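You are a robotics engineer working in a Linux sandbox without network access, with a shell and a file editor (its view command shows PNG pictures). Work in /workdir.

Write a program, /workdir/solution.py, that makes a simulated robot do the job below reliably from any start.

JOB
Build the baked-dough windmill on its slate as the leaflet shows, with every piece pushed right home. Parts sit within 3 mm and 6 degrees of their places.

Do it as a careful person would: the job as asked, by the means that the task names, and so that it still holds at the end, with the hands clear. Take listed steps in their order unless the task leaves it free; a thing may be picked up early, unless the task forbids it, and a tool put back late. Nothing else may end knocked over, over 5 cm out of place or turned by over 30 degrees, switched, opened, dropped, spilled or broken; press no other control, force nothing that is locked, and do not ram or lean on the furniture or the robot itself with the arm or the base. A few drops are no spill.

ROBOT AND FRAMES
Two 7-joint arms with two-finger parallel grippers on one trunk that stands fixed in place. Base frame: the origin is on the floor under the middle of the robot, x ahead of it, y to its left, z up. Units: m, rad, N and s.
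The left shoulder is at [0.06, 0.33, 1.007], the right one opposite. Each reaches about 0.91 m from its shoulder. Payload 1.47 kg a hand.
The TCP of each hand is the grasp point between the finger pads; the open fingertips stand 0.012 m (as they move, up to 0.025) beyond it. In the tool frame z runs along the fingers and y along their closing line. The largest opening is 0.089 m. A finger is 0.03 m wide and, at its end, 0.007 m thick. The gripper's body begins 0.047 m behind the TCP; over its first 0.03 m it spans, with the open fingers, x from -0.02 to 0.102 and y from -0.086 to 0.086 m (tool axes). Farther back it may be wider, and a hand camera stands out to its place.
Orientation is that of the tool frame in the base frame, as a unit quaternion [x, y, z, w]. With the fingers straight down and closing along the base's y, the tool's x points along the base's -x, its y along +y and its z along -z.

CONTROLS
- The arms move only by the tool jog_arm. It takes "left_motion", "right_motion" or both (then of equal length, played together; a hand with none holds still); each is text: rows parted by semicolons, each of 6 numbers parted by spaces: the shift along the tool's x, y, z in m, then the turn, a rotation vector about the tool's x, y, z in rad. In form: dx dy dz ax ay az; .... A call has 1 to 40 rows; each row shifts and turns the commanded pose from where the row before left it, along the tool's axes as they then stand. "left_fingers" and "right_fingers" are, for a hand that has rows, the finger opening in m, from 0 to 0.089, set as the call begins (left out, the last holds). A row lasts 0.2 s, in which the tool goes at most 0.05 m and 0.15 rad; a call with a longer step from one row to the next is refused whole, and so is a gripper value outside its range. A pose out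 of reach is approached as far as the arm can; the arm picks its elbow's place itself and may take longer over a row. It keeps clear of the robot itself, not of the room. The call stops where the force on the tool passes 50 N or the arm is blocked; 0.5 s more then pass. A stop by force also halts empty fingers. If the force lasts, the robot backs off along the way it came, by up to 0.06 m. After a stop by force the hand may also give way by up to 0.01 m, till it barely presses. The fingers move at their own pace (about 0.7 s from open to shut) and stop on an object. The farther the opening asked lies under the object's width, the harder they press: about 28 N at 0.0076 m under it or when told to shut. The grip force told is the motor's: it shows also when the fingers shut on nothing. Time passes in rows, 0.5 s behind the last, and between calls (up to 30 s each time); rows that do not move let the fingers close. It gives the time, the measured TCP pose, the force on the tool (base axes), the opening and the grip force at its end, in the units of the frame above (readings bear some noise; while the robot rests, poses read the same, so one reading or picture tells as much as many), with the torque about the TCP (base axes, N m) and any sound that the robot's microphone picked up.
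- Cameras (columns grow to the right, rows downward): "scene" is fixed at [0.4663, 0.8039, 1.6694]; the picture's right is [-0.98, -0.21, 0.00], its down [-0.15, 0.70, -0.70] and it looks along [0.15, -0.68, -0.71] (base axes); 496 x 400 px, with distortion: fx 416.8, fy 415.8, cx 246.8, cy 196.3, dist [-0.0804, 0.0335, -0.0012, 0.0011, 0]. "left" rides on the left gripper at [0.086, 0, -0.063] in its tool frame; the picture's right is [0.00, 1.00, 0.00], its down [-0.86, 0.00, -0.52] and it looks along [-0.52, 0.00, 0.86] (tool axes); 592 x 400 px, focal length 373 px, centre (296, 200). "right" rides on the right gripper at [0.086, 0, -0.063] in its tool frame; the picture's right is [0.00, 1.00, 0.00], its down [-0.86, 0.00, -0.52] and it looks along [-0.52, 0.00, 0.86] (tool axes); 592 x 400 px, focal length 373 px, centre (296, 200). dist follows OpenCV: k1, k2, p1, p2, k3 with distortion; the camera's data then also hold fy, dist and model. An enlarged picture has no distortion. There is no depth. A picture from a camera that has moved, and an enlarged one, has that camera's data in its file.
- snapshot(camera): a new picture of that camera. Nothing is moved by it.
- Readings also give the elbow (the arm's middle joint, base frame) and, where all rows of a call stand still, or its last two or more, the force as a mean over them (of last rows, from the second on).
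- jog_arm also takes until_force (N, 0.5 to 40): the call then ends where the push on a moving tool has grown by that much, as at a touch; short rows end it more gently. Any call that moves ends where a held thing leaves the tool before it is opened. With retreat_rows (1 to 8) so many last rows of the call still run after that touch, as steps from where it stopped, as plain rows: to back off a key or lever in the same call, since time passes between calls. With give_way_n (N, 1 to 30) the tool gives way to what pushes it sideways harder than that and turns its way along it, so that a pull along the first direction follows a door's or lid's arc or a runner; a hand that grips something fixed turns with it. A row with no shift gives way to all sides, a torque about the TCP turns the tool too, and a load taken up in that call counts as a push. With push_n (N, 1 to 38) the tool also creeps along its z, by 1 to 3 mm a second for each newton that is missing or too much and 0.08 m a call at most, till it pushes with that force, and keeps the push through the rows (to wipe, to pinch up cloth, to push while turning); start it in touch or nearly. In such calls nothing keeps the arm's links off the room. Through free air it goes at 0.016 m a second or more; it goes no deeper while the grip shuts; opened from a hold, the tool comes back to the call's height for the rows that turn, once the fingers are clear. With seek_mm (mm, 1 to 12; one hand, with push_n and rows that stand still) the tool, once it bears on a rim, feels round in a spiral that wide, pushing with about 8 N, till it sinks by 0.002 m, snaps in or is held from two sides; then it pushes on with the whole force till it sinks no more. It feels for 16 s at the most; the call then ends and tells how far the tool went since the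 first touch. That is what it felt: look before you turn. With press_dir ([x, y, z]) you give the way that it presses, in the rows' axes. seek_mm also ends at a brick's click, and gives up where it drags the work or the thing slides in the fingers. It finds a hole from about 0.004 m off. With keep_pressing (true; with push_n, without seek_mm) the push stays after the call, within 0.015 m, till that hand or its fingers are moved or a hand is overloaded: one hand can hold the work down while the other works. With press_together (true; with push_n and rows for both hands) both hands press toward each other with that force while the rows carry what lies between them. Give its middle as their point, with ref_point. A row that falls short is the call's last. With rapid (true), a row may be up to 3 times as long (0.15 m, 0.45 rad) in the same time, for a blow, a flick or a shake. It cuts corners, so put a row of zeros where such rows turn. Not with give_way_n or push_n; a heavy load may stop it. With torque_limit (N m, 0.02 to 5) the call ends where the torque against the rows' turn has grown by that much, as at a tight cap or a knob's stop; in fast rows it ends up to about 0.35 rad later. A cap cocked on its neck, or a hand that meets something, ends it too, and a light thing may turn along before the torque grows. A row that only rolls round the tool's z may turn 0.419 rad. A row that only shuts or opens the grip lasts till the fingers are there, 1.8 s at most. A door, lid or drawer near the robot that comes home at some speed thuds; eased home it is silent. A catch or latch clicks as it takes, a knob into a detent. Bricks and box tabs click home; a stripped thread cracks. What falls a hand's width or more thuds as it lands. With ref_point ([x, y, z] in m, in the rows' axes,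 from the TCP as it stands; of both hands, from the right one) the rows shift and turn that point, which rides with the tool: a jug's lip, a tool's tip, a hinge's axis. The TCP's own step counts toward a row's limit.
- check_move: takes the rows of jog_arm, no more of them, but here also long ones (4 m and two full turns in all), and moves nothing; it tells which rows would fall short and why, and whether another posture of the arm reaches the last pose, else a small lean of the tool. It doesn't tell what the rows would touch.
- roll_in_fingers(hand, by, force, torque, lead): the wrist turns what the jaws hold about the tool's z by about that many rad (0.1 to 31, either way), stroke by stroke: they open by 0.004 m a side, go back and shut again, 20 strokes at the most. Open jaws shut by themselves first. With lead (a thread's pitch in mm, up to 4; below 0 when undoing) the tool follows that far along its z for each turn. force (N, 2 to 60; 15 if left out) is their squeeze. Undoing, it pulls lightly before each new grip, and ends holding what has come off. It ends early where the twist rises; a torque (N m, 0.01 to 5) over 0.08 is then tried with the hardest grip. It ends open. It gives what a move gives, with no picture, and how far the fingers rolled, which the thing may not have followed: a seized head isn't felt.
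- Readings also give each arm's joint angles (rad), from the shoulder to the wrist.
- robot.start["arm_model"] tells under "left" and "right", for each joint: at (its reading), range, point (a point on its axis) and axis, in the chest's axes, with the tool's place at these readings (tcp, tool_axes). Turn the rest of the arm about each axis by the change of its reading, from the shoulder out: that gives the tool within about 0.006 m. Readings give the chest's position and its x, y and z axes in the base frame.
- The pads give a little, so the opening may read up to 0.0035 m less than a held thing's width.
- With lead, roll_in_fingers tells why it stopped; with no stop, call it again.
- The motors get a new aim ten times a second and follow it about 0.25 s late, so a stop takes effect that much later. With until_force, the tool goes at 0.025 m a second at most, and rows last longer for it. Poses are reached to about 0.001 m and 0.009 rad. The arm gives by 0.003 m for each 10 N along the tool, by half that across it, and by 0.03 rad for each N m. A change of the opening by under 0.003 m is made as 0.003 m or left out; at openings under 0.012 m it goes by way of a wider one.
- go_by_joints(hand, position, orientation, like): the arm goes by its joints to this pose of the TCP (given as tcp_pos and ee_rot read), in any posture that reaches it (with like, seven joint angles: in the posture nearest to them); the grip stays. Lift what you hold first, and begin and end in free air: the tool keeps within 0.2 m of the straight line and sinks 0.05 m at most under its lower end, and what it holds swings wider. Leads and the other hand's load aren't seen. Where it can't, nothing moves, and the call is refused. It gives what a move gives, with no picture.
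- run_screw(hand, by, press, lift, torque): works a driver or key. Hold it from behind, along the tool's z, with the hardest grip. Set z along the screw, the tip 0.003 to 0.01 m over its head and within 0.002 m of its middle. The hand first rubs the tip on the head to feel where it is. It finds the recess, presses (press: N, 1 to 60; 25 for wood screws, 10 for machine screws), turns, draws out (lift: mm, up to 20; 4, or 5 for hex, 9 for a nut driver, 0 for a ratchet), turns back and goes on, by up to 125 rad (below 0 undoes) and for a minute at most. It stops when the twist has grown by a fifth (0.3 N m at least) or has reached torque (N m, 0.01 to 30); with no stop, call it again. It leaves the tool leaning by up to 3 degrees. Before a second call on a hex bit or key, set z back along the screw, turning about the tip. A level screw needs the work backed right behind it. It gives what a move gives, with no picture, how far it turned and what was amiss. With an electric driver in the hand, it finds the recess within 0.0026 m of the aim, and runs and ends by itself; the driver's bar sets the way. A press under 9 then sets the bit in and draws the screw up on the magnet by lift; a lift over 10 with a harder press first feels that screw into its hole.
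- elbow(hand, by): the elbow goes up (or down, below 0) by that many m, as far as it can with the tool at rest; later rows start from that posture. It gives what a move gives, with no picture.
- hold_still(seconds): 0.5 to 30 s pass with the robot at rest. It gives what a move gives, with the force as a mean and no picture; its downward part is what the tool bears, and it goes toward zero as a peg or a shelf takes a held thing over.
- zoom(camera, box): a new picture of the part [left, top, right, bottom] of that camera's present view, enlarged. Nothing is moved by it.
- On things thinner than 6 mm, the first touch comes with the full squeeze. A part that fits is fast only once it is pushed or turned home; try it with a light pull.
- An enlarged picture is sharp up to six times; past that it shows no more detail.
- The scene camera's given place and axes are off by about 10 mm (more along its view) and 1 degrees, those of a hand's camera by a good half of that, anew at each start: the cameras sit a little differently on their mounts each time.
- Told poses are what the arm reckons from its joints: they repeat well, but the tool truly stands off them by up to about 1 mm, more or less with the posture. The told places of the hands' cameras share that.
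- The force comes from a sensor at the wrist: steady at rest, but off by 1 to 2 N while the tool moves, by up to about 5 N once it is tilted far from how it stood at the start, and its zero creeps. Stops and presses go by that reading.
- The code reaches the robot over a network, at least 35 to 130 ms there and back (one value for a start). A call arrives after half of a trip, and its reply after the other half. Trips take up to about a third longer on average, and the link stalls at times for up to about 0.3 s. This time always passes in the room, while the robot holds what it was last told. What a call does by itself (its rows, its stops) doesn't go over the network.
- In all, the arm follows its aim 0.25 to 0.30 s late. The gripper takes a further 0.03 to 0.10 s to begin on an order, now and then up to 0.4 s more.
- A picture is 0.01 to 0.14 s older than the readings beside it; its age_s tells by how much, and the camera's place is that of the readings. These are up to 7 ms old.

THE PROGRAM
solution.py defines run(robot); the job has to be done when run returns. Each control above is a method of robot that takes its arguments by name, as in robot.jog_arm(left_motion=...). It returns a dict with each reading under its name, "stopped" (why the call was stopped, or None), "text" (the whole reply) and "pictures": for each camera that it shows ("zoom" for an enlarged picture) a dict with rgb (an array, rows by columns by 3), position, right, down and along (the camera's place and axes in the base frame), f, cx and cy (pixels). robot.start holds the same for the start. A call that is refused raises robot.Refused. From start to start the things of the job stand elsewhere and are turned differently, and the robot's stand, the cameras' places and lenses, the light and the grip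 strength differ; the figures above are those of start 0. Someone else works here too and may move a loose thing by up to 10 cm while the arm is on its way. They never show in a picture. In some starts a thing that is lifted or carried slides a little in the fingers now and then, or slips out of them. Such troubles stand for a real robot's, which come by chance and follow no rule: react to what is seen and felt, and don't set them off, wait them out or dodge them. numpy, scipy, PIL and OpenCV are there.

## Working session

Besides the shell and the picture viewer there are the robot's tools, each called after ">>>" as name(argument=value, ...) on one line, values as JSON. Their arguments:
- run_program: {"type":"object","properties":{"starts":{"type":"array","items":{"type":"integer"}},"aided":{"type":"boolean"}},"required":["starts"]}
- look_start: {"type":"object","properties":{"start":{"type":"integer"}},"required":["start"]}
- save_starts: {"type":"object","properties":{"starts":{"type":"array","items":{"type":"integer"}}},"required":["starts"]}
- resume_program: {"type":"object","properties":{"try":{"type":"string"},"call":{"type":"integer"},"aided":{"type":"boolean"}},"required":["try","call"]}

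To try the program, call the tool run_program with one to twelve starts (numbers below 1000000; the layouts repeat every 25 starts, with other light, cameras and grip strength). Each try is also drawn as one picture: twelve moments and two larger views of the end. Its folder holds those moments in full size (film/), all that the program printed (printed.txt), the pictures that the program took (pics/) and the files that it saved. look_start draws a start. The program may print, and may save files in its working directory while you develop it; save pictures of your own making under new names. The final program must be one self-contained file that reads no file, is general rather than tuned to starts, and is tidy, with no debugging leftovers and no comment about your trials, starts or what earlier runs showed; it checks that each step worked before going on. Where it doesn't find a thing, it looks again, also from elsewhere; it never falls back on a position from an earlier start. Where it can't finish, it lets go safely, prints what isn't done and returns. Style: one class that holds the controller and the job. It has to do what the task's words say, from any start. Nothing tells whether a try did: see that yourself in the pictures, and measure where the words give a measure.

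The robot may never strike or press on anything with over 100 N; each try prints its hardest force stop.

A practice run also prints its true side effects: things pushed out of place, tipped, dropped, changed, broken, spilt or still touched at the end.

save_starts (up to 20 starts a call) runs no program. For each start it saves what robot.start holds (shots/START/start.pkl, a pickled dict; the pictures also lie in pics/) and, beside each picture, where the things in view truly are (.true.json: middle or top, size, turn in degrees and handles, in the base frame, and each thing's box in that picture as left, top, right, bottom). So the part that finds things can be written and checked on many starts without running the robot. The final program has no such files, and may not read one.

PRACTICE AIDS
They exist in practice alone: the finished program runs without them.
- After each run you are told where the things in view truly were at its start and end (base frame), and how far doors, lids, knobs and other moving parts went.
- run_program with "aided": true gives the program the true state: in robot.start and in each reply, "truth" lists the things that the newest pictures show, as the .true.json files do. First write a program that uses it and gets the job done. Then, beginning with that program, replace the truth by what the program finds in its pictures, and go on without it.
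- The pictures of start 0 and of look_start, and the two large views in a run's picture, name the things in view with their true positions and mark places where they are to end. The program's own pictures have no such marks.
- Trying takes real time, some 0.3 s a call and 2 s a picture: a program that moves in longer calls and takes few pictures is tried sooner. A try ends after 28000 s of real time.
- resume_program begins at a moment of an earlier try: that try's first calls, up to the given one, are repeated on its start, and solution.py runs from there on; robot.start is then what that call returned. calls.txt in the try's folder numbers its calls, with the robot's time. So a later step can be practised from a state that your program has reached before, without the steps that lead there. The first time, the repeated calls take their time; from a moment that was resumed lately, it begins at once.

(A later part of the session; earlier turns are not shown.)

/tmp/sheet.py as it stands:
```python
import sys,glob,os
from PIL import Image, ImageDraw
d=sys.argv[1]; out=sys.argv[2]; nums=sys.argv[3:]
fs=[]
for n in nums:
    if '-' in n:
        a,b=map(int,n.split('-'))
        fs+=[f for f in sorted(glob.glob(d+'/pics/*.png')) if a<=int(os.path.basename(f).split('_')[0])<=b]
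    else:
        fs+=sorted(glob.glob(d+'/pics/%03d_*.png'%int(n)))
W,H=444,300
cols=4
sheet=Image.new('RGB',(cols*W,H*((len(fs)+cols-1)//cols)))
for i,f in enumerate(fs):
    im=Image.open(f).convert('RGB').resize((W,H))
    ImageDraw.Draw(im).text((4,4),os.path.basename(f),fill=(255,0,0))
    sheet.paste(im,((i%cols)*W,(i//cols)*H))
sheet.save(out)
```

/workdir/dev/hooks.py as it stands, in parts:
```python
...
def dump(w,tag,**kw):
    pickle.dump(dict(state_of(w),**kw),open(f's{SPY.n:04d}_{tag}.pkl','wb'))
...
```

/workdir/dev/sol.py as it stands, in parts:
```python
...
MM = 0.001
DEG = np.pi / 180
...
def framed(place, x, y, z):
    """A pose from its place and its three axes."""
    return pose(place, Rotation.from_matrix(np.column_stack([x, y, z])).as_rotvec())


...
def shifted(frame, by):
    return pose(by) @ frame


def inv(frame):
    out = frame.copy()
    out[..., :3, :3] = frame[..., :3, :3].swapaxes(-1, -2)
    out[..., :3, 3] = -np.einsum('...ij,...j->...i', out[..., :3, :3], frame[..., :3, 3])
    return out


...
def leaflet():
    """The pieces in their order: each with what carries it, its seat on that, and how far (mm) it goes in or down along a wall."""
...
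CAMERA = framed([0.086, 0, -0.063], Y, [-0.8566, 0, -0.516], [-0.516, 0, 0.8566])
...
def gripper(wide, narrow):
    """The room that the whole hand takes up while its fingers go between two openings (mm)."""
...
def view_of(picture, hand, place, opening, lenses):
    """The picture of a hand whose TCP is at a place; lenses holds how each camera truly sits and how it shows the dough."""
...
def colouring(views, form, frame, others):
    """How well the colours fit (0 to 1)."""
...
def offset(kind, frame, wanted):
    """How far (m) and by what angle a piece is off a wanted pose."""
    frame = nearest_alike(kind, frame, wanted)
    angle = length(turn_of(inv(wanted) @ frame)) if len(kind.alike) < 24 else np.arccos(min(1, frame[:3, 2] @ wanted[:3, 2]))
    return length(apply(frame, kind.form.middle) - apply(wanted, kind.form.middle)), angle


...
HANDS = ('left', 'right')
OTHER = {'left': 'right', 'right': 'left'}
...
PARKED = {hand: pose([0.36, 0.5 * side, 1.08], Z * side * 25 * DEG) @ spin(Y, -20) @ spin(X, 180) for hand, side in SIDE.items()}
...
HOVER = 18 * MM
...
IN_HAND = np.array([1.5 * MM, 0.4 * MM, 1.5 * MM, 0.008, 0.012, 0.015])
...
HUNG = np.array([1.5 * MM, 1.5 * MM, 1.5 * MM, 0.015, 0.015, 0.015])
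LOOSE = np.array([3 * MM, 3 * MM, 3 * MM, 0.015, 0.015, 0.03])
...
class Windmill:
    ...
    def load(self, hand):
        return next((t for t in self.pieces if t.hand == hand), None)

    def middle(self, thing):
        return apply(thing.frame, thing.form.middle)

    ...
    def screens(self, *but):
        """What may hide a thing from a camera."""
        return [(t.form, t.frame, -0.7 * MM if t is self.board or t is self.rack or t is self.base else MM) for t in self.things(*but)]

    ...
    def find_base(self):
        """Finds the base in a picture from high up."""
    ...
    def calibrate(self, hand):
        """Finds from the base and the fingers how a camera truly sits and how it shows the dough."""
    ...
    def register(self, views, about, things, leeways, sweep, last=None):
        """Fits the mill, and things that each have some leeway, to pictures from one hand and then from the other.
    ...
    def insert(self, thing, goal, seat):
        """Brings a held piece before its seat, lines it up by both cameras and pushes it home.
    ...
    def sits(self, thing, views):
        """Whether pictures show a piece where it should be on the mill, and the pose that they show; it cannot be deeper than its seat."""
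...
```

View /tmp/s264.png

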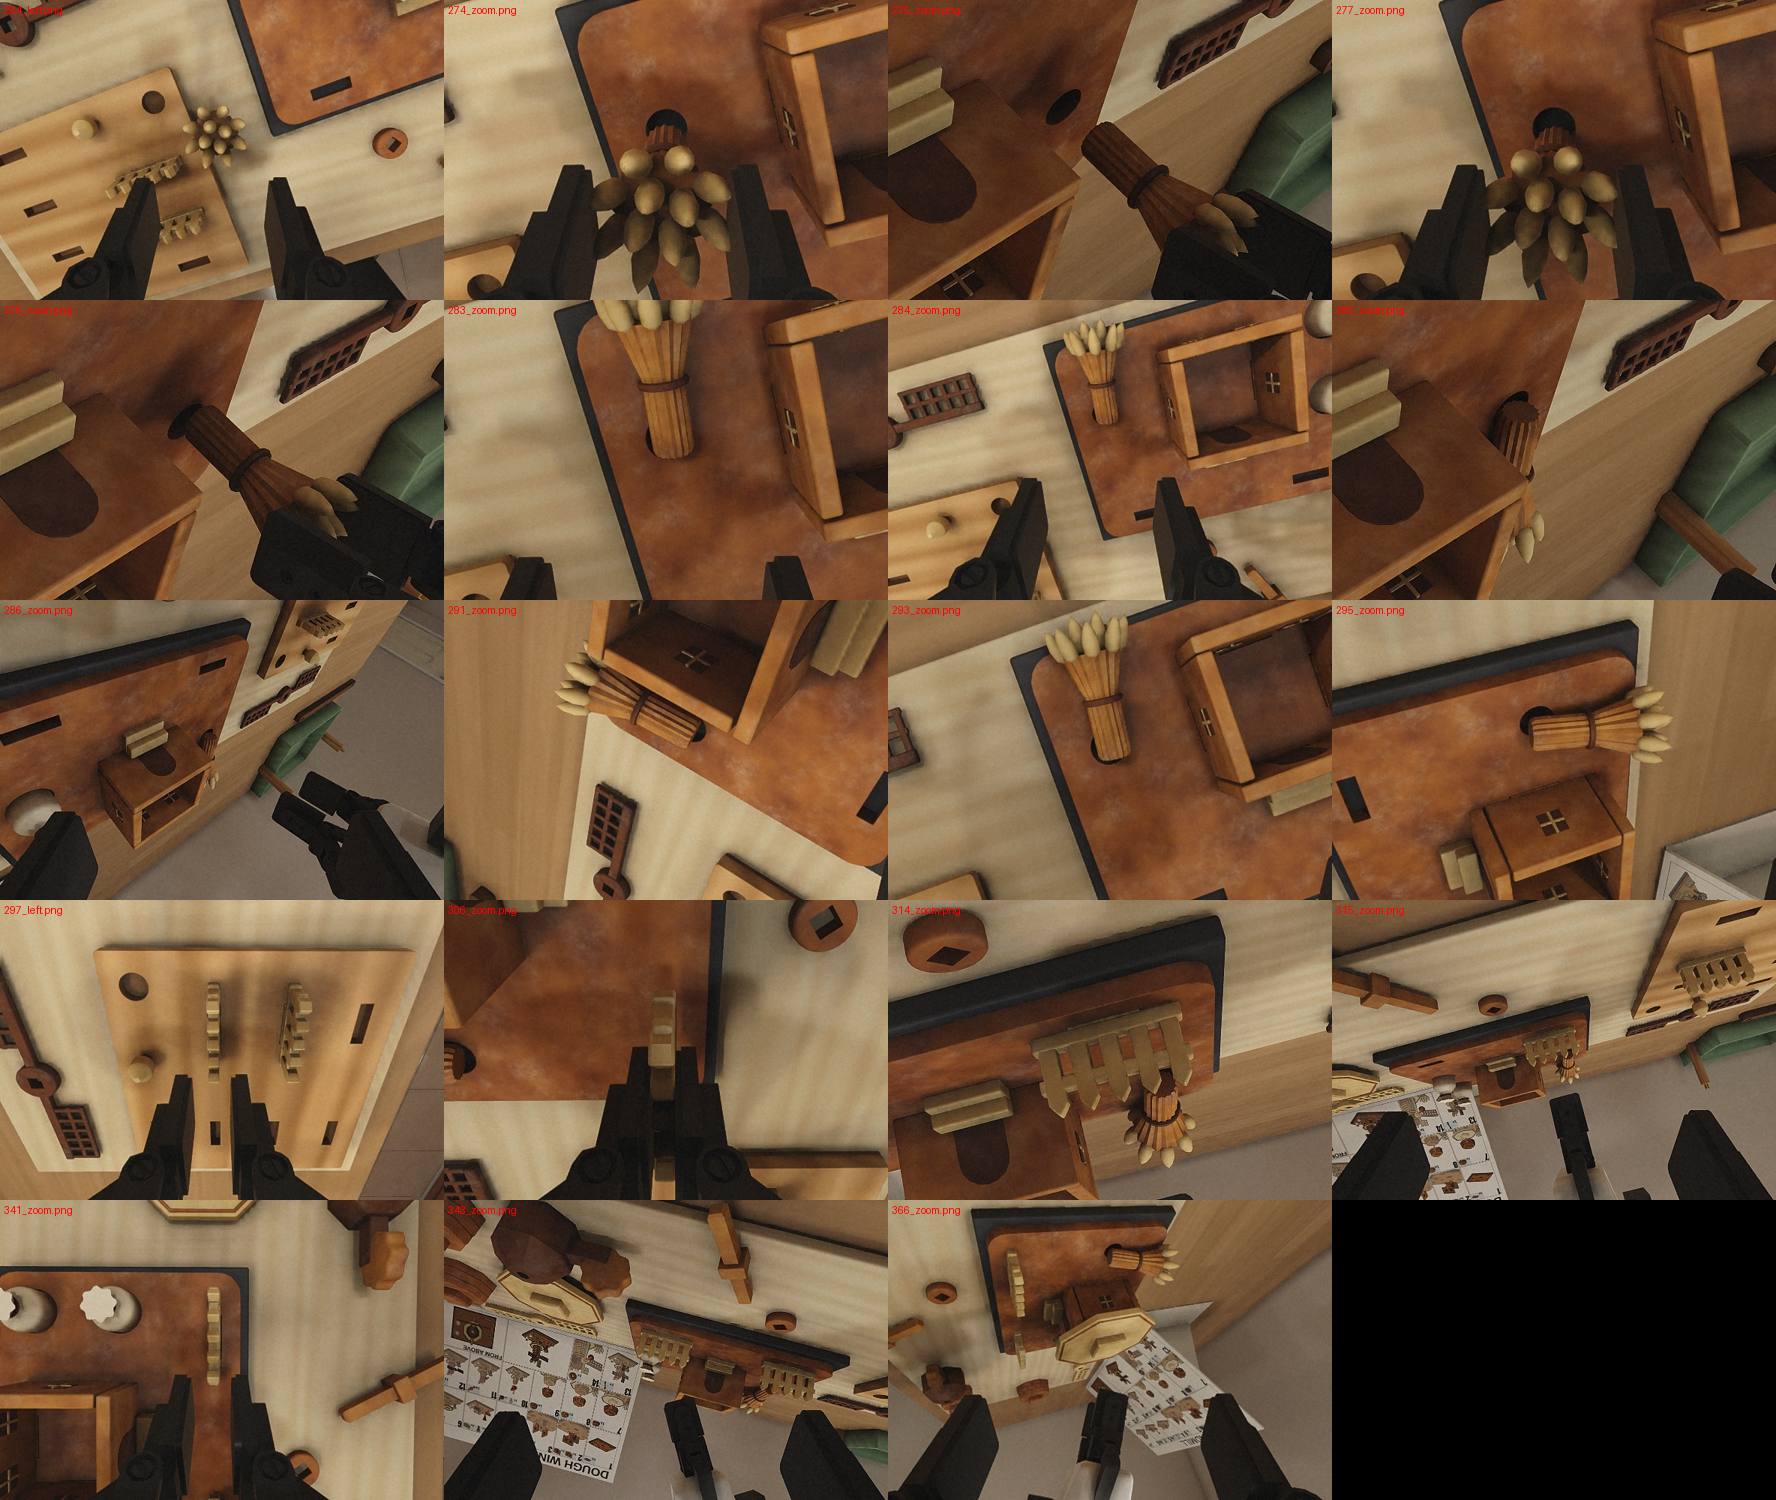

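```bash
cd /workdir; ls runs/033_start253/pics | grep png | tr '\n' ' ' | cut -c1-1500; echo; ls runs/033_start271/pics | grep png | tail -70 | tr '\n' ' '; python /tmp/sheet.py runs/033_start253 /tmp/s253.png 70-84 120-215; sed -n 1,110p src/d_sight.py; cat runs/033_start264/pics/291_zoom.json
```

```text
000_left.png 000_right.png 000_scene.png 006_left.png 009_left.png 011_left.png 014_left.png 016_left.png 019_left.png 021_left.png 024_left.png 026_left.png 031_right.png 033_right.png 036_right.png 038_right.png 041_right.png 043_right.png 046_right.png 048_right.png 054_zoom.png 056_zoom.png 059_zoom.png 063_zoom.png 066_zoom.png 068_zoom.png 071_zoom.png 073_zoom.png 076_left.png 086_zoom.png 087_zoom.png 092_zoom.png 093_zoom.png 094_zoom.png 095_zoom.png 103_left.png 113_zoom.png 114_zoom.png 119_zoom.png 120_zoom.png 121_zoom.png 122_zoom.png 126_left.png 137_zoom.png 138_zoom.png 140_zoom.png 141_zoom.png 146_zoom.png 147_zoom.png 148_zoom.png 149_zoom.png 156_left.png 166_zoom.png 167_zoom.png 172_zoom.png 173_zoom.png 174_zoom.png 175_zoom.png 179_zoom.png 181_zoom.png 183_zoom.png 186_zoom.png 188_zoom.png 190_zoom.png 194_right.png 202_zoom.png 203_zoom.png 209_zoom.png 210_zoom.png 211_zoom.png 212_zoom.png 216_left.png 228_zoom.png 229_zoom.png 231_zoom.png 232_zoom.png 237_zoom.png 238_zoom.png 239_zoom.png 240_zoom.png 245_right.png 255_zoom.png 256_zoom.png 261_zoom.png 262_zoom.png 263_zoom.png 264_zoom.png 268_right.png 277_zoom.png 278_zoom.png 283_zoom.png 284_zoom.png 285_zoom.png 286_zoom.png 290_left.png 298_zoom.png 299_zoom.png 305_zoom.png 306_zoom.png 307_zoom.png 308_zoom.png 311_left.png 319_zoom.png 322_zoom.png 324_zoom.png 326_zoom.png 328_zoom.png 330_zoom.png 334_zoom.png 336_zoom.png 338_zoom.png 347_zoom.png 349_zoom.png 351_zoom.png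 353_l

633_zoom.png 634_zoom.png 639_zoom.png 641_zoom.png 645_right.png 655_zoom.png 657_zoom.png 663_left.png 672_zoom.png 673_zoom.png 675_zoom.png 676_zoom.png 678_zoom.png 679_zoom.png 684_zoom.png 685_zoom.png 688_zoom.png 689_zoom.png 692_zoom.png 693_zoom.png 696_zoom.png 697_zoom.png 700_zoom.png 701_zoom.png 704_zoom.png 705_zoom.png 708_zoom.png 709_zoom.png 712_zoom.png 713_zoom.png 716_zoom.png 717_zoom.png 722_zoom.png 723_zoom.png 724_zoom.png 725_zoom.png 729_zoom.png 731_zoom.png 736_right.png 746_zoom.png 749_zoom.png 753_right.png 763_zoom.png 765_zoom.png 767_zoom.png 772_left.png 786_left.png 795_zoom.png 796_zoom.png 803_right.png 805_right.png 814_zoom.png 816_zoom.png 818_zoom.png 822_left.png 832_zoom.png 833_zoom.png 837_right.png 839_right.png 847_zoom.png 849_zoom.png 851_zoom.png 856_left.png 866_zoom.png 867_zoom.png 872_right.png 874_right.png 880_zoom.png 882_zoom.png 884_zoom.png 

# ---------------------------------------------------------------- gripper

CAMERA = framed([0.086, 0, -0.063], Y, [-0.8566, 0, -0.516], [-0.516, 0, 0.8566])


FINGER_EDGES = np.array([[(-14.6, 0, -5), (-14.6, 0, -25)], [(-11, -0.25, -1.2), (11, -0.25, -1.2)],
                         [(15, 2.6, -0.8), (15, 6, -0.8)], [(15.6, 7.2, -4), (15.6, 7.2, -12)]]) * MM


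def tip(opening):
    """How far the fingertips stand beyond the TCP."""
    return np.sqrt(0.055 ** 2 - (0.035465 - (0.0887 - opening) / 2) ** 2) - 0.030039


def finger_solids(opening):
    inner, end = opening / 2 / MM, tip(opening) / MM
    solids = []
    for s in (-1, 1):
        for ys, half, front in (((0, 1.7), 15, end - 1.2), ((1.7, 6.5), 15.6, end)):
            outline = [(-half, end - 40), (half, end - 40)] + [(side * (half - 3 + 3 * np.cos(a)), front - 3 + 3 * np.sin(a))
                                                                for side in (-1, 1) for a in np.linspace(0, np.pi / 2, 3)]
            solids.append(slab(outline, 1, [s * (inner + y) for y in ys]))
        solids.append(solid(box(16, (s * inner, s * (inner + 14)), (end - 44, end - 8)), ragged=True))
    return solids


@lru_cache(maxsize=None)
def fingers(opening):
    return shape(finger_solids(opening))


@lru_cache(maxsize=None)
def gripper(wide, narrow):
    """The room that the whole hand takes up while its fingers go between two openings (mm)."""
    inner, outer, end = narrow / 2, wide / 2, tip(narrow * MM) / MM
    pads = [block(31.2, (s * inner, s * (outer + 6.7)), (end - 40, end - 3)) for s in (-1, 1)]
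    pads += [solid(np.vstack([box(across, (s * inner, s * (outer + 6.7)), (z, z)) for across, z in ((31.2, end - 3), (26, end))])) for s in (-1, 1)]
    backs = [block(16, (s * inner, s * (outer + 14)), (end - 46, end - 8)) for s in (-1, 1)]
    links = [solid(np.vstack([box(28, (s * inner, s * (outer + 20)), (end - 42, end - 42)), box(28, (s * 14, s * (53 + 0.75 * outer)), (-60, -46)),
                              box(28, (s * inner, s * (53 + 0.75 * outer)), (-40, -40))])) for s in (-1, 1)]
    body = solid(np.vstack([box(50, 104, (-47, -75)), box(76, 104, (-110, -150))]))
    solids = [*pads, *backs, *links, body, block((-55, -25), 60, (-130, -70)), block((25, 112), 50, (-95, -47)),
              turned([(47, -150), (47, -290)], sides=12)]
    corners = np.vstack([s.corners for s in solids])
    return SimpleNamespace(solids=solids, holes=[], corners=corners, middle=np.array([0, 0, -0.13]), radius=0.18)


# ---------------------------------------------------------------- pictures

def view_of(picture, hand, place, opening, lenses):
    """The picture of a hand whose TCP is at a place; lenses holds how each camera truly sits and how it shows the dough."""
    tool = framed(place, picture['right'], picture['down'], picture['along']) @ pose(turn=-turn_of(CAMERA))
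    image = cv2.GaussianBlur(np.asarray(picture['rgb'], np.float32), (0, 0), 0.8)
    return SimpleNamespace(hand=hand, told=tool @ CAMERA, tool=tool, lenses=lenses, opening=opening, image=image, focal=picture['f'],
                           centre=np.float32([picture['cx'], picture['cy']]) - 0.5, size=np.array(image.shape[1::-1]), maps=None,
                           screens=[(fingers(round(opening, 3)), tool, 2.5 * MM)])


def camera(view):
    return view.told @ view.lenses[view.hand].mount


def pixels(view, points):
    """Where points in the camera's frame appear."""
    return view.centre + view.focal * points[..., :2] / np.maximum(points[..., 2:], 1e-3)


def in_picture(view, spots, border=4):
    return np.all((spots > border) & (spots < view.size - 1 - border), axis=-1)


def sampled(image, spots):
    flat = spots.reshape(-1, spots.shape[-2], 2).astype(np.float32)
    return cv2.remap(image, flat[..., 0], flat[..., 1], cv2.INTER_LINEAR, borderMode=cv2.BORDER_REPLICATE).reshape(*spots.shape[:-1], -1)


def outline(form, eye, most=2000):
    """The edge samples of a shape that an eye in the shape's frame sees."""
    rays = eye - form.points
    index = np.flatnonzero(form.sharp | ((rays * form.one).sum(axis=1) * (rays * form.other).sum(axis=1) < 0))
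    index = index[::len(index) // most + 1]
    return index[~hides(form, form.points[index], eye)]


def unhidden(view, points, others):
    """Which points of the room the picture shows, past the fingers and other things."""
    eye = camera(view)
    seen = in_picture(view, pixels(view, apply(inv(eye), points)))
    rays = unit(points - eye[:3, 3])
    for form, frame, margin in others:
        way = apply(frame, form.middle) - eye[:3, 3]
        near = seen & (way @ way - (rays @ way) ** 2 < (form.radius + abs(margin)) ** 2)
        if near.any():
            back = inv(frame)
            seen[near] = ~hides(form, apply(back, points[near]), apply(back, eye[:3, 3]), margin)
    return seen


def sighting(view, form, frame, others, most=2000):
    """The edge points of a thing that a picture should show, with their directions."""
    index = outline(form, apply(np.linalg.inv(frame), camera(view)[:3, 3]), most)
    index = index[unhidden(view, apply(frame, form.points[index]), others)]
    return SimpleNamespace(view=view, points=form.points[index], along=form.along[index])


def merged(view, sightings):
    """One sighting in the room's frame from several, each with its thing's pose."""
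    return SimpleNamespace(view=view, points=np.vstack([np.zeros((0, 3))] + [apply(frame, seen.points) for seen, frame in sightings]),
{"position": [0.7147, -0.0785, 0.9922], "right": [-0.8286, -0.2067, -0.5203], "down": [-0.4936, 0.7083, 0.5046], "along": [0.2642, 0.6749, -0.689], "f": 769.6, "cx": 311.5, "cy": 214.4, "age_s": 0.038}
```

```bash
cd /workdir && python /tmp/sheet.py runs/033_start253 /tmp/s253.png 92 94 121 146 148 166 167 172 174 179 181 183 188 202 209 211 ; python /tmp/sheet.py runs/033_start271 /tmp/s271.png 736-884; sed -n 110,200p src/d_sight.py
```

```text
    return SimpleNamespace(view=view, points=np.vstack([np.zeros((0, 3))] + [apply(frame, seen.points) for seen, frame in sightings]),
                           along=np.vstack([np.zeros((0, 3))] + [seen.along @ frame[:3, :3].T for seen, frame in sightings]))


def finger_sighting(view):
    ends = FINGER_EDGES + [0, view.opening / 2, tip(view.opening)]
    rows = np.array([sample for side in (-1, 1) for a, b in ends * [1, side, 1] for sample in along_edge(a, b, 0.5 * MM)])
    rows = rows[in_picture(view, pixels(view, apply(inv(camera(view)) @ view.tool, rows[:, :3])), 10)]
    return SimpleNamespace(view=view, points=rows[:, :3], along=rows[:, 3:])


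def projected(view, points, along):
    """Pixels and unit normals of edge points in the camera's frame."""
    spots = pixels(view, points)
    ahead = unit(pixels(view, points + 0.1 * MM * along) - spots)
    return spots, np.stack([-ahead[..., 1], ahead[..., 0]], axis=-1)


def nearest_edges(view, spots, normals, reach):
    """How far across each spot the picture has an edge, in pixels, and how clear that edge is (0 to 1)."""
    steps = np.arange(-np.ceil(reach) - 1, np.ceil(reach) + 1.1, 0.5)
    line = spots[:, None] + steps[:, None] * normals[:, None]
    profile = sum(sampled(view.image, line + k * (normals[:, None, ::-1] * [1, -1])) for k in (-1.5, 0, 1.5)) / 3
    slope = length(profile[:, 2:] - profile[:, :-2])
    contrast = slope / (profile[:, 1:-1].mean(axis=2) + 30)
    peaks = (slope[:, 1:-1] >= slope[:, 2:]) & (slope[:, 1:-1] > slope[:, :-2])
    merit = peaks * np.sqrt(np.minimum(contrast[:, 1:-1], 0.3)) * np.exp(-(steps[2:-2] / reach) ** 2)
    row, best = np.arange(len(spots)), merit.argmax(axis=1) + 1
    before, at, after = (slope[row, best + k] for k in (-1, 0, 1))
    between = np.clip(0.25 * (before - after) / np.minimum(before - 2 * at + after, -1e-6), -0.5, 0.5)
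    return steps[best + 1] + between, peaks.any(axis=1) / (1 + (0.06 / (contrast[row, best] + 1e-6)) ** 2)


def best_slide(view, spots, normals, reach):
    """The shift, of up to reach pixels, that lays most of some edge points on edges."""
    some = slice(None, None, len(spots) // 300 + 1)
    layers = np.rint(np.arctan2(-normals[some, 0], normals[some, 1]) * 8 / np.pi).astype(int) % 8
    shifts = spots_within([-reach] * 2, [reach + 1] * 2, max(2, reach // 16)).reshape(-1, 2)
    maps = evidence(view, shadow_of(view, []), max(2, reach / 10))
    marks = looked_up(view, maps, layers, *(spots[some].T[:, None] + shifts.T[..., None])).mean(axis=1)
    return shifts[np.argmax(marks - 0.06 * (length(shifts) / reach) ** 2)]


def adjust(sightings, placing, spread, reaches, numbers, expected=0):
    """Fits numbers, within about spread of what is expected, so that placing(numbers) lays each sighting on its picture's edges.

    There is one round for each reach (pixels); with a wide one, each sighting is first slid as a whole.
    """
    for sweep in reaches:
        reach = sweep if sweep < 16 else 6
        frames = placing(numbers)
        trials = [placing(numbers + 1e-6 * one) for one in np.eye(len(spread))]
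        rates, errors, weights = [np.zeros((0, len(spread)))], [[]], [[]]
        for i, seen in enumerate(sightings):
            if len(seen.points):
                spots, normals = projected(seen.view, apply(frames[i], seen.points), seen.along @ frames[i][:3, :3].T)
                slide = best_slide(seen.view, spots, normals, sweep) if sweep > reach else np.zeros(2)
                offsets, clarity = nearest_edges(seen.view, spots + slide, normals, reach)
                moved = pixels(seen.view, apply(np.array([t[i] for t in trials]), seen.points))
                rates.append(((moved - spots) * normals).sum(axis=2).T / 1e-6)
                errors.append(offsets + normals @ slide)
                weights.append(clarity * min(1, 60 / len(spots)) / 0.6 ** 2)
        rates, errors, weights = np.vstack(rates), np.concatenate(errors), np.concatenate(weights)
        step = np.zeros(len(spread))
        for scale in (sweep, *[0.35 * reach] * 4) if sweep > reach else [0.35 * reach] * 4:
            trust = weights / (1 + ((errors - rates @ step) / scale) ** 2)
            firmness = (rates.T * trust) @ rates + np.diag(1 / spread ** 2)
            step = np.linalg.solve(firmness, (rates.T * trust) @ errors - (numbers - expected) / spread ** 2)
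        numbers = numbers + step
    return numbers


def agreement(sightings, frames):
    """How well edges that should show do show (0 to 1), and how many should."""
    marks = [[]]
    for seen, frame in zip(sightings, frames):
        if len(seen.points):
            offsets, clarity = nearest_edges(seen.view, *projected(seen.view, apply(frame, seen.points), seen.along @ frame[:3, :3].T), 1.5)
            marks.append(clarity * np.exp(-(offsets / 1.3) ** 2))
    marks = np.concatenate(marks)
    return marks.sum() / (len(marks) + 5), len(marks)


def refine(views, form, frame, spread, reaches, others=()):
    """The pose near a given one at which a shape fits the pictures best, how well it fits, and the number of its edge points in view."""
    about = apply(frame, form.middle)
    backs = [inv(camera(view)) for view in views]
    seen = [sighting(view, form, frame, [*view.screens, *others], 400) for view in views]
    numbers = adjust(seen, lambda change: [back @ nudged(frame, about, change) for back in backs], np.asarray(spread), reaches, np.zeros(6))
    frame = nudged(frame, about, numbers)
    return frame, *agreement(seen, [back @ frame for back in backs])
```

View /tmp/s253.png

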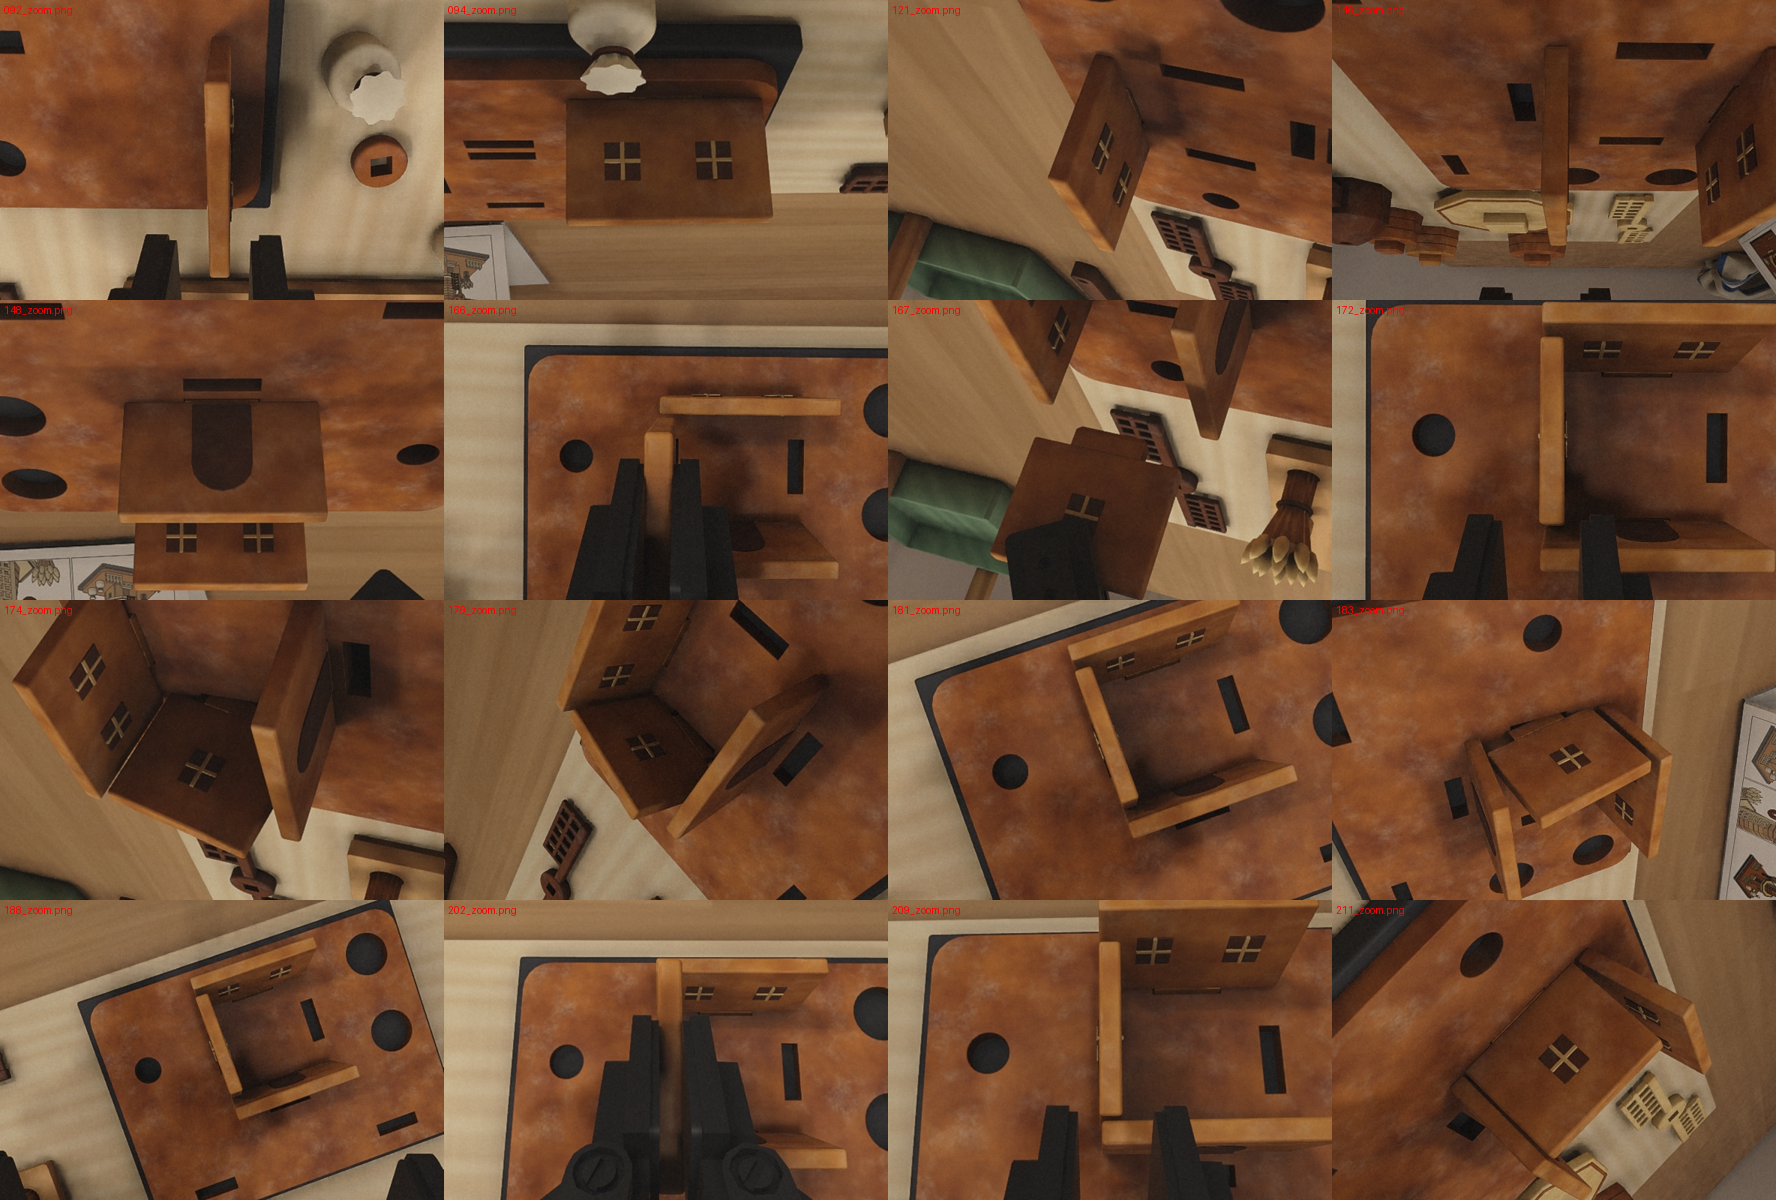

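View /tmp/s271.png

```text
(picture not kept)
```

```bash
cd /workdir && ./build.sh >/dev/null; cat > dev/off.py <<'E'
import json, glob, sys, pickle, os
import numpy as np
from PIL import Image
sys.path.insert(0,'dev')
import sol as S
from sol import *
def pic(d,n):
    f=glob.glob(f'{d}/pics/{n:03d}_*.png')[0]
    p=json.load(open(f[:-4]+'.json')); p['rgb']=np.array(Image.open(f).convert('RGB')); return p
def tool_of(p):
    return framed(np.array(p['position']),p['right'],p['down'],p['along'])@inv(CAMERA)
class Off(Windmill):
    def __init__(s,d):
        start=pickle.load(open(sorted(glob.glob('shots/*/start.pkl'))[0],'rb'))
        super().__init__(SimpleNamespace(start=start,Refused=KeyError))
        s.d=d; s.tools={h:PARKED[h] for h in HANDS}; s.open={h:0.0887 for h in HANDS}; s.queue=[]
    def tool(s,h): return shifted(s.tools[h],s.lenses[h].shift)
    def opening(s,h): return s.open[h]
    def park(s,h): s.tools[h]=PARKED[h]
    def at(s,h,n): s.tools[h]=tool_of(pic(s.d,n))
    def V(s,h,n):
        p=pic(s.d,n); s.tools[h]=tool_of(p)
        v=view_of(p,h,s.tool(h)[:3,3],s.opening(h),s.lenses)
        v.screens.append((gripper(*[round(s.opening(OTHER[h])/MM)]*2),s.tool(OTHER[h]),2*MM)); return v
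    def overview(s,h,*a,**k): return [s.V(h,s.queue.pop(0))]
    def look(s,h,*a,**k): return s.V(h,s.queue.pop(0))
    def ready(s):
        c=s.d+'/cal.pkl'
        if os.path.exists(c):
            L,s.base.frame=pickle.load(open(c,'rb')); s.lenses.update(L); s.base.mark=.6; return s
        L=[int(os.path.basename(f)[:3]) for f in sorted(glob.glob(s.d+'/pics/*_left.png'))][1:]
        R=[int(os.path.basename(f)[:3]) for f in sorted(glob.glob(s.d+'/pics/*_right.png'))][1:]
        s.queue=L[:4]+R[:3]
        s.find_base(); s.calibrate('left'); s.park('left'); s.calibrate('right'); s.park('right')
        pickle.dump((s.lenses,s.base.frame),open(c,'wb')); return s
    def upto(s,k):
        for t,(name,car,place,depth) in list(zip(s.pieces,leaflet()))[:k+1]:
            t.seat=SimpleNamespace(parent=next(b for b in s.built if b.name==car),place=place,depth=depth*MM)
            t.frame=t.seat.parent.frame@place
            if t is not s.pieces[k]: s.built.append(t)
        return s.pieces[k]
E
cat > dev/o1.py <<'E'
from off import *
w=Off('runs/033_start264').ready(); t=w.upto(7)
print(w.base.frame[:3,3])
ideal=t.frame
for name,vs in (('first',lambda:[w.V('left',283),w.V('left',284),w.V('right',285),w.V('right',286)]),('study',lambda:(w.park('right'),[w.V('left',n) for n in (291,293,295)])[1])):
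    V=vs()
    fits=[w.register(V,w.middle(t),[t],[LOOSE],s) for s in (8,28)]
    print(name,[np.round(f.marks,2) for f in fits],[offset(t.kind,inv(f.moved)@f.frames[0],ideal) for f in fits])
    g,f=w.sits(t,V); print(g,t.mark,offset(t.kind,f,ideal),'colour',colouring(V,t.form,f,w.screens(t)))
E
cat > dev/o2.py <<'E'
from off import *
w=Off('runs/033_start271').ready(); t=w.upto(18)
goal=t.frame; seat=t.seat
for a,b in ((795,796),(832,833),(866,867)):
    w.at('left',a); w.at('right',b); w.open['left']=0.029
    t.hand='left'; t.width=0.032
    t.frame=shifted(goal,goal[:3,2]*(seat.depth+HOVER)); t.grasp=inv(w.tool('left'))@t.frame
    V=[w.V('left',a),w.V('right',b)]
    print(a,'tool',w.tool('left').round(2)[:3])
    rim=w.rim(t,seat)
    for s in (8,28):
        f=w.register(V,rim,[t,seat.parent],[IN_HAND,HUNG],s)
        print(np.round(f.marks,2),(f.numbers[:12]*1000).round(1),offset(t.kind,f.frames[0],t.frame))
E
cat > dev/o3.py <<'E'
from off import *
w=Off('runs/033_start253').ready(); t=w.upto(2); w.built.append(t)
for name,ns in (('first',(('left',172),('left',173),('right',174),('right',175))),('study',(('left',179),('left',181),('left',183))),('second',(('right',209),('right',210),('left',211),('left',212)))):
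    for h in HANDS: w.park(h)
    V=[w.V(*n) for n in ns]
    for wall in w.pieces[:2]:
        for s in (8,28):
            f=w.register(V,w.middle(wall),[wall],[np.array([3*MM,3*MM,2*MM,.1,.1,.03])],s)
            o=offset(wall.kind,inv(f.moved)@f.frames[0],wall.frame)
            print(name,wall.name,np.round(f.marks,2),round(o[0]*1000,1),round(o[1]/DEG,1))
E
export OMP_NUM_THREADS=1; (python dev/o1.py > /tmp/o1 2>&1 & python dev/o2.py > /tmp/o2 2>&1 & python dev/o3.py >/tmp/o3 2>&1; wait); cat /tmp/o1 /tmp/o2 /tmp/o3; grep -n "def colouring" -A22 src/e_hunt.py
```

```text
[0.76017754 0.02018438 0.774     ]
first [array([0.67, 0.34]), array([0.67, 0.33])] [(np.float64(0.0008107889648303574), np.float64(0.013112171125072828)), (np.float64(0.006153539074595561), np.float64(0.008479587800120862))]
True 0.34328100202267187 (np.float64(0.0008107889648303574), np.float64(0.013112171125072828)) colour 0.2528319279868309
study [array([0.6 , 0.29]), array([0.6 , 0.46])] [(np.float64(0.0016115254561760827), np.float64(0.018764000918024087)), (np.float64(0.010595929141018886), np.float64(0.012201603480756627))]
False 0.2934889282006907 (np.float64(0.0016115254561760827), np.float64(0.018764000918024087)) colour 0.3603042325958771
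795 tool [[-0.    0.01  1.    0.46]
 [-0.26  0.97 -0.01 -0.08]
 [-0.97 -0.26  0.    0.93]]
[0.29 0.48 0.68] [ -0.1   0.9   0.1   3.   -2.   -9.7   0.7  -1.8   0.1 -13.2  -2.1 -11.3] (np.float64(0.0007368943718531331), np.float64(0.013925048676412678))
[0.3  0.48 0.75] [  0.7   1.    0.5   3.1  -2.3 -12.    2.2  -4.    0.4 -12.5  -0.9 -10.2] (np.float64(0.0011157746775403348), np.float64(0.014608612883789656))
832 tool [[ 0.    0.01  1.    0.45]
 [ 0.    1.   -0.01 -0.08]
 [-1.    0.    0.    0.93]]
[0.26 0.6  0.65] [  0.7   1.2   0.9   0.2   2.8 -19.9  -0.1   4.8  -2.9  -1.6  -3.5  -1.8] (np.float64(0.0008951743803707707), np.float64(0.007919286175035048))
[0.28 0.61 0.65] [  2.1   1.4   1.5  -0.7  -2.  -18.9  -1.1   2.4   0.5   0.3   0.2   0.9] (np.float64(0.002386250108189077), np.float64(0.015007279698716769))
866 tool [[ 0.26  0.    0.97  0.45]
 [-0.25  0.97  0.06 -0.08]
 [-0.93 -0.25  0.25  0.95]]
[0.28 0.48 0.65] [  0.4   1.3   0.4   2.4  -0.8 -16.8   0.9  -2.6   0.2 -10.  -11.   -8.8] (np.float64(0.0012365414202209952), np.float64(0.035941194751674024))
[0.29 0.48 0.73] [  0.9   1.3   0.7   2.1  -1.2 -19.2   1.8  -3.9   0.4 -10.3 -10.8  -8.7] (np.float64(0.0012979473685239189), np.float64(0.03572197340328825))
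first two-window wall [0.63 0.3 ] 1.3 2.7
first two-window wall [0.63 0.33] 5.0 0.9
first door wall [0.51 0.59] 0.2 0.2
first door wall [0.49 0.6 ] 1.3 0.2
study two-window wall [0.57 0.34] 3.2 0.4
study two-window wall [0.57 0.33] 5.5 1.2
study door wall [0.45 0.6 ] 0.6 0.6
study door wall [0.45 0.6 ] 0.6 0.6
second two-window wall [0.64 0.33] 1.5 3.1
second two-window wall [0.64 0.37] 4.1 5.4
second door wall [0.54 0.59] 0.4 0.7
second door wall [0.54 0.61] 0.1 0.2
161:def colouring(views, form, frame, others):
162-    """How well the colours fit (0 to 1)."""
163-    marks = [[0]]
164-    for view in views:
165-        rgb, colours = colours_seen(view, form, frame, others)
166-        marks += [colour_match(tint(rgb[colours == c], view.lenses[view.hand].dough), c) for c in set(colours)]
167-    return min(1, np.concatenate(marks).mean() / 0.6)
168-
169-
170-def headings(kind, stance):
171-    """A stance turned every way about the vertical, as finely as the search needs."""
172-    folds = max(1, np.sum(kind.alike[:, :3, :3] @ stance[2, :3] @ stance[2, :3] > 0.999))
173-    count = int(np.ceil(2 * np.pi / folds * length(apply(stance, kind.form.corners - kind.form.middle)[:, :2]).max() / (1.3 * grain(kind.form))))
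174-    return spin(Z, np.arange(count) * 360 / folds / count) @ stance
175-
176-
177-def likely_spots(views, form, spots, ground, others):
178-    """Spots, the likeliest first, over which the pictures show edges and the colours of a shape."""
179-    names, counts = np.unique(form.colours, return_counts=True)
180-    layers = [8 + list(COLOURS).index(name) for name in names[counts > 0.2 * counts.sum()]]
181-    middles, marks, seen = np.column_stack([spots, ground(spots) + min(np.ptp(form.corners[:, 2]) / 2, 0.02)]), 0, 0.7
182-    for view in views:
183-        points, shadow = apply(inv(camera(view)), middles), shadow_of(view, others)
```

```bash
cd /workdir && grep -n "sits" dev/hooks.py | head; grep -h "sits" runs/03[01]_start*/log.txt | head -5; cat > /tmp/st.py <<'E'
import glob,re,collections,numpy as np
D=collections.defaultdict(list)
for f in glob.glob('/workdir/runs/0[23][0-9]_start*/log.txt'):
    if int(f.split('/')[-2][:3])<26: continue
    for l in open(f):
        if 'sits' in l: D['all'].append((f.split('/')[-2],l.strip()))
print(len(D['all']))
for x in D['all'][:8]: print(x)
E
python /tmp/st.py; sed -n 140,168p src/e_hunt.py
```

```text
0
        reach = np.clip(0.3 * step * views[0].focal / middles[:, 2].mean(), 2.5, 8)
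        frame, mark, _ = refine(nearest, form, pose(frame[:3, 3], turn_of(frame)), np.minimum(spread, [3 * MM] * 3 + [0.15] * 3),
                                (reach, 0.7 * reach, 2, 1.5), others)
        fits.append((colouring(nearest, form, frame, others) * mark, frame))
    return sorted(fits, key=lambda fit: -fit[0])


def strewn(form, frame, spread, count):
    """Random poses about a pose."""
    return nudged(frame[None], apply(frame, form.middle)[None], RANDOM.normal(size=(count, 6)) * spread)


def colours_seen(view, form, frame, others):
    """The picture's colours on the skin of a shape, and the colours that it has there."""
    points = apply(frame, form.skin)
    seen = (unit(camera(view)[:3, 3] - points) * (form.normals @ frame[:3, :3].T)).sum(axis=1) > 0.3
    seen[seen] = unhidden(view, points[seen], [*view.screens, *others, (form, frame, -0.05 * MM)])
    spots = pixels(view, apply(inv(camera(view)), points[seen]))
    return sampled(view.image, spots) if len(spots) else np.zeros((0, 3)), form.colours[seen]


def colouring(views, form, frame, others):
    """How well the colours fit (0 to 1)."""
    marks = [[0]]
    for view in views:
        rgb, colours = colours_seen(view, form, frame, others)
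        marks += [colour_match(tint(rgb[colours == c], view.lenses[view.hand].dough), c) for c in set(colours)]
    return min(1, np.concatenate(marks).mean() / 0.6)
```

```bash
cd /workdir && cat dev/hooks.py | head -70; grep -h -i "verify\|sit" runs/031_start*/log.txt | head -8; ls runs/031_start2*/ | head -30; cat dev/r.py
```

```text
# ======== DEV HOOKS
import pickle, time, traceback, base64, zlib
np.set_printoptions(precision=1, suppress=True, linewidth=200)
TN={'little flour sack':'flour sack','large tower storey':'large storey','medium tower storey':'medium storey','small tower storey':'small storey','dark windmill roof':'roof','windmill base':'base','square axle':'axle','hub ring':'hub cap','dark sail cross-arm':'dark sail','light sail cross-arm':'light sail','slotted drying block':'rack'}
CFG=globals().get('CFG',{}); UPRIGHT=CFG.get('upright',UPRIGHT)
class Spy:
    def __init__(s,robot,n=0):
        s.r=robot; s.n=n; s.start=robot.start; s.Refused=robot.Refused; s.truth=robot.start.get('truth',[]); s.t=robot.start['time_s']
    def __getattr__(s,name):
        f=getattr(s.r,name)
        def call(**kw):
            s.n+=1
            try: out=f(**kw)
            except s.Refused as e: LOG('REFUSED',name,e); raise
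            s.t=out.get('time_s',s.t)
            if out.get('pictures') and 'truth' in out: s.truth=out['truth']
            h='left' if 'left_motion' in kw else 'right'
            if out.get('stopped') or 'until_force' in kw: LOG('STOP' if out.get('stopped') else 'free',(out['stopped'] or '')[:CFG.get('cut',0)] if 'as much as was asked' in (out['stopped'] or '') else out['stopped'] or '',np.array(out[h+'_tcp_pos'])*1000,'F',out[h+'_force'],'M',out[h+'_moment'])
            extra=[l for l in out.get('text','').split('\n') if l and not l.startswith(('left_','right_','chest','time_s','left joints','right joints','stopped'))] if name in('jog_arm','go_by_joints') else []
            if extra: LOG('TEXT',extra)
            return out
        return call
SPY=None; T0=time.time(); DEPTH=[0]
def LOG(*a):
    with open('log.txt','a') as f: print(f'{SPY.n:4d} {SPY.t:5.0f}s '+' '*DEPTH[0],*a,file=f)
def state_of(w):
    al=[w.base,w.rack,w.board]+w.pieces
    return dict(things=[{k:v for k,v in vars(t).items() if k not in('kind','form','seat')} for t in al],board=None if w.board.form is None else w.board.form.corners,lenses={h:dict(vars(l)) for h,l in w.lenses.items()},
                now={k:v for k,v in w.now.items() if k not in('pictures','truth','arm_model')},built=[next(i for i,t in enumerate(al) if t is b) for b in w.built],n=SPY.n if SPY else 0,arms=w.arms,truth=SPY.truth if SPY else [])
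def restore(w,s):
    al=[w.base,w.rack,w.board]+w.pieces
    for t,d in zip(al,s['things']): vars(t).update(d)
    if s['board'] is not None: w.board.form=shape([solid(s['board']/MM,'board')],spacing=6)
    for h,l in s['lenses'].items(): vars(w.lenses[h]).update(l)
    w.built=[al[i] for i in s['built']]; w.arms=s['arms']
    for h,a in w.arms.items():
        if not hasattr(a,'rightmost'): a.rightmost=apply(w.board.frame,w.board.form.corners)[:,1].min()-0.27 if w.board.form is not None else -0.62
    for t,(name,carrier,place,depth) in zip(w.built[1:],leaflet()): t.seat=SimpleNamespace(parent=next(b for b in w.built if b.name==carrier),place=place,depth=depth*MM)
def dump(w,tag,**kw):
    pickle.dump(dict(state_of(w),**kw),open(f's{SPY.n:04d}_{tag}.pkl','wb'))
def vinfo(views): return [v.info for v in views]
def idx(w,t): return next(i for i,x in enumerate([w.base,w.rack,w.board]+w.pieces) if x is t)
def vs_truth(w,t):
    if t.frame is None: return ''
    c=[(length(w.middle(t)-x['centre']),x) for x in SPY.truth if TN.get(x['name'],x['name'])==t.name]
    if not c: return ''
    x=min(c,key=lambda a:a[0])[1]
    bt=[y for y in SPY.truth if y['name']=='windmill base']; d=w.middle(w.base)-bt[0]['centre'] if bt and t is not w.base else 0
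    return f"err {(w.middle(t)-x['centre']-d)*1000} y{np.degrees(np.arctan2(t.frame[1,0],t.frame[0,0])):.1f}/{x['yaw']:.0f} t{np.degrees(np.arccos(np.clip(t.frame[2,2],-1,1))):.1f}/{x['tilt']}"
def wrap(name,before=None,after=None):
    f=getattr(Windmill,name)
    def g(w,*a,**k):
        t=time.process_time(); b=before(w,*a,**k) if before else None; DEPTH[0]+=1
        try: r=f(w,*a,**k)
        except RuntimeError as e: DEPTH[0]-=1; LOG('!!',name,e); raise
        DEPTH[0]-=1
        if after: after(w,r,b,f'[{time.process_time()-t:.1f}s]',*a,**k)
        return r
    setattr(Windmill,name,g)
def a_look(w,v,b,t,hand,*a,**k): v.info=dict(n=SPY.n,hand=hand,place=w.tool(hand)[:3,3]-w.lenses[hand].shift,opening=v.opening,other=w.tool(OTHER[hand]),oo=w.opening(OTHER[hand]))
wrap('look',None,a_look)
wrap('find_base',None,lambda w,r,b,t:LOG('base',w.base.frame[:3,3],vs_truth(w,w.base),t))
wrap('calibrate',lambda w,h:dump(w,'cal'),lambda w,r,b,t,h:LOG('calibrated',h,w.lenses[h].mount[:3,3]*1000,turn_of(w.lenses[h].mount)*1000,w.lenses[h].shift*1000,vs_truth(w,w.base),t))
def b_hunt(w,th,views,st,sp):
    if th.name=='gallery deck' and th.frame is None: dump(w,'survey',views=vinfo(views),truth0=SPY.start.get('truth'))
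    elif th.frame is not None: dump(w,'hunt',views=vinfo(views),i=idx(w,th),stances=st,spots=sp)
wrap('hunt',b_hunt,lambda w,r,b,t,th,*a:LOG('hunt',th.name,round(th.mark,2),w.middle(th)*1000,vs_truth(w,th),t))
wrap('tell_apart',lambda w,a,b:a.frame,lambda w,r,b,t,a,o:LOG('tell_apart swapped',a.frame is not b,vs_truth(w,a)))
runs/031_start226/:
calls.txt
film
film.png
log.txt
pics
printed.txt
s0004_cal.pkl
s0021_cal.pkl
s0039_survey.pkl
s0043_mount.pkl
s0043_route.pkl
s0045_spot.pkl
s0055_reg.pkl
s0058_reg.pkl
s0066_mount.pkl
s0066_reg.pkl
s0066_route.pkl
s0070_spot.pkl
s0081_reg.pkl
s0084_reg.pkl
s0092_mount.pkl
s0092_reg.pkl
s0092_route.pkl
s0097_spot.pkl
s0106_reg.pkl
s0114_mount.pkl
s0114_reg.pkl
s0114_route.pkl
s0117_spot.pkl
# replay helpers
import sys,pickle,time,json,glob; sys.path.insert(0,'dev')
from sol import *
from PIL import Image
exec(open('dev/hooks.py').read().split("def dump(")[0])
class Dummy:
    class Refused(Exception): pass
    start=pickle.load(open('shots/1/start.pkl','rb'))
_K=kit()
import sol; sol.kit=lambda:_K
def world(path):
    s=pickle.load(open(path,'rb')); w=Windmill(Dummy); restore(w,s); w.now=s['now']; d=path.rsplit('/',1)[0]
    V=[]; calls=[int(l.split()[0]) for l in open(d+'/calls.txt') if l.split()[-1] in('snapshot','zoom')] if glob.glob(d+'/calls.txt') else [4,7,9,11,13,15,17,19,21,25,27,29,31,33,35,37,39]
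    files=sorted((f for f in glob.glob(d+'/pics/*.png') if '/000_' not in f),key=lambda f:int(f.rsplit('/',1)[1].split('_')[0])); files=dict(zip(calls[::-1],files[::-1]))
    for i in s.get('views',[]):
        f=files[i['n']]; p=json.load(open(f[:-3]+'json')); p['rgb']=np.array(Image.open(f).convert('RGB'))
        pl=i['place'] if 'place' in i else np.array(w.now[i['hand']+'_tcp_pos']) if path.endswith(('reg.pkl','spot.pkl')) and 0 else (framed(p['position'],p['right'],p['down'],p['along'])@inv(CAMERA))[:3,3]
        v=view_of(p,i['hand'],pl+w.lenses[i['hand']].shift,i['opening'],w.lenses); v.screens.append((gripper(*[round(i['oo']/MM)]*2),i['other'],2*MM)); v.rgb=p['rgb']; V.append(v)
    w.all=[w.base,w.rack,w.board]+w.pieces
    return w,V,s
def draw(v,items,scale=1.5,crop=None,gamma=0.75,colour=(0,255,255)):
    im=cv2.resize((255*(v.rgb/255.)**gamma).astype(np.uint8),None,fx=scale,fy=scale,interpolation=cv2.INTER_CUBIC); allp=[]
    for form,frame,others in items:
        s=sighting(v,form,frame,others)
        if not len(s.points): continue
        uv=pixels(v,apply(inv(camera(v))@frame,s.points)); allp.append(uv)
        for u in uv: cv2.circle(im,tuple(np.round(((u+.5)*scale-.5)*16).astype(int)),11,colour,-1,cv2.LINE_AA,4)
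    if crop and allp:
        c=(np.vstack(allp).min(0)+np.vstack(allp).max(0))/2*scale; im=cv2.getRectSubPix(im,crop,tuple(map(float,c)))
    elif crop: im=np.zeros((crop[1],crop[0],3),np.uint8)
    return im
def sheet(ims,cols,name='dev/v.png'):
    ims=[cv2.resize(i,ims[0].shape[1::-1]) for i in ims]; ims=list(ims)+[np.zeros_like(ims[0])]*(-len(ims)%cols)
    cv2.imwrite(name,np.vstack([np.hstack(ims[i:i+cols]) for i in range(0,len(ims),cols)])[...,::-1])
def terr(w,t,T):
    c=[(length(w.middle(t)-x['centre']),x) for x in T or [] if TN.get(x['name'],x['name'])==t.name]
    return min(c,key=lambda a:a[0]) if c else (None,None)
```

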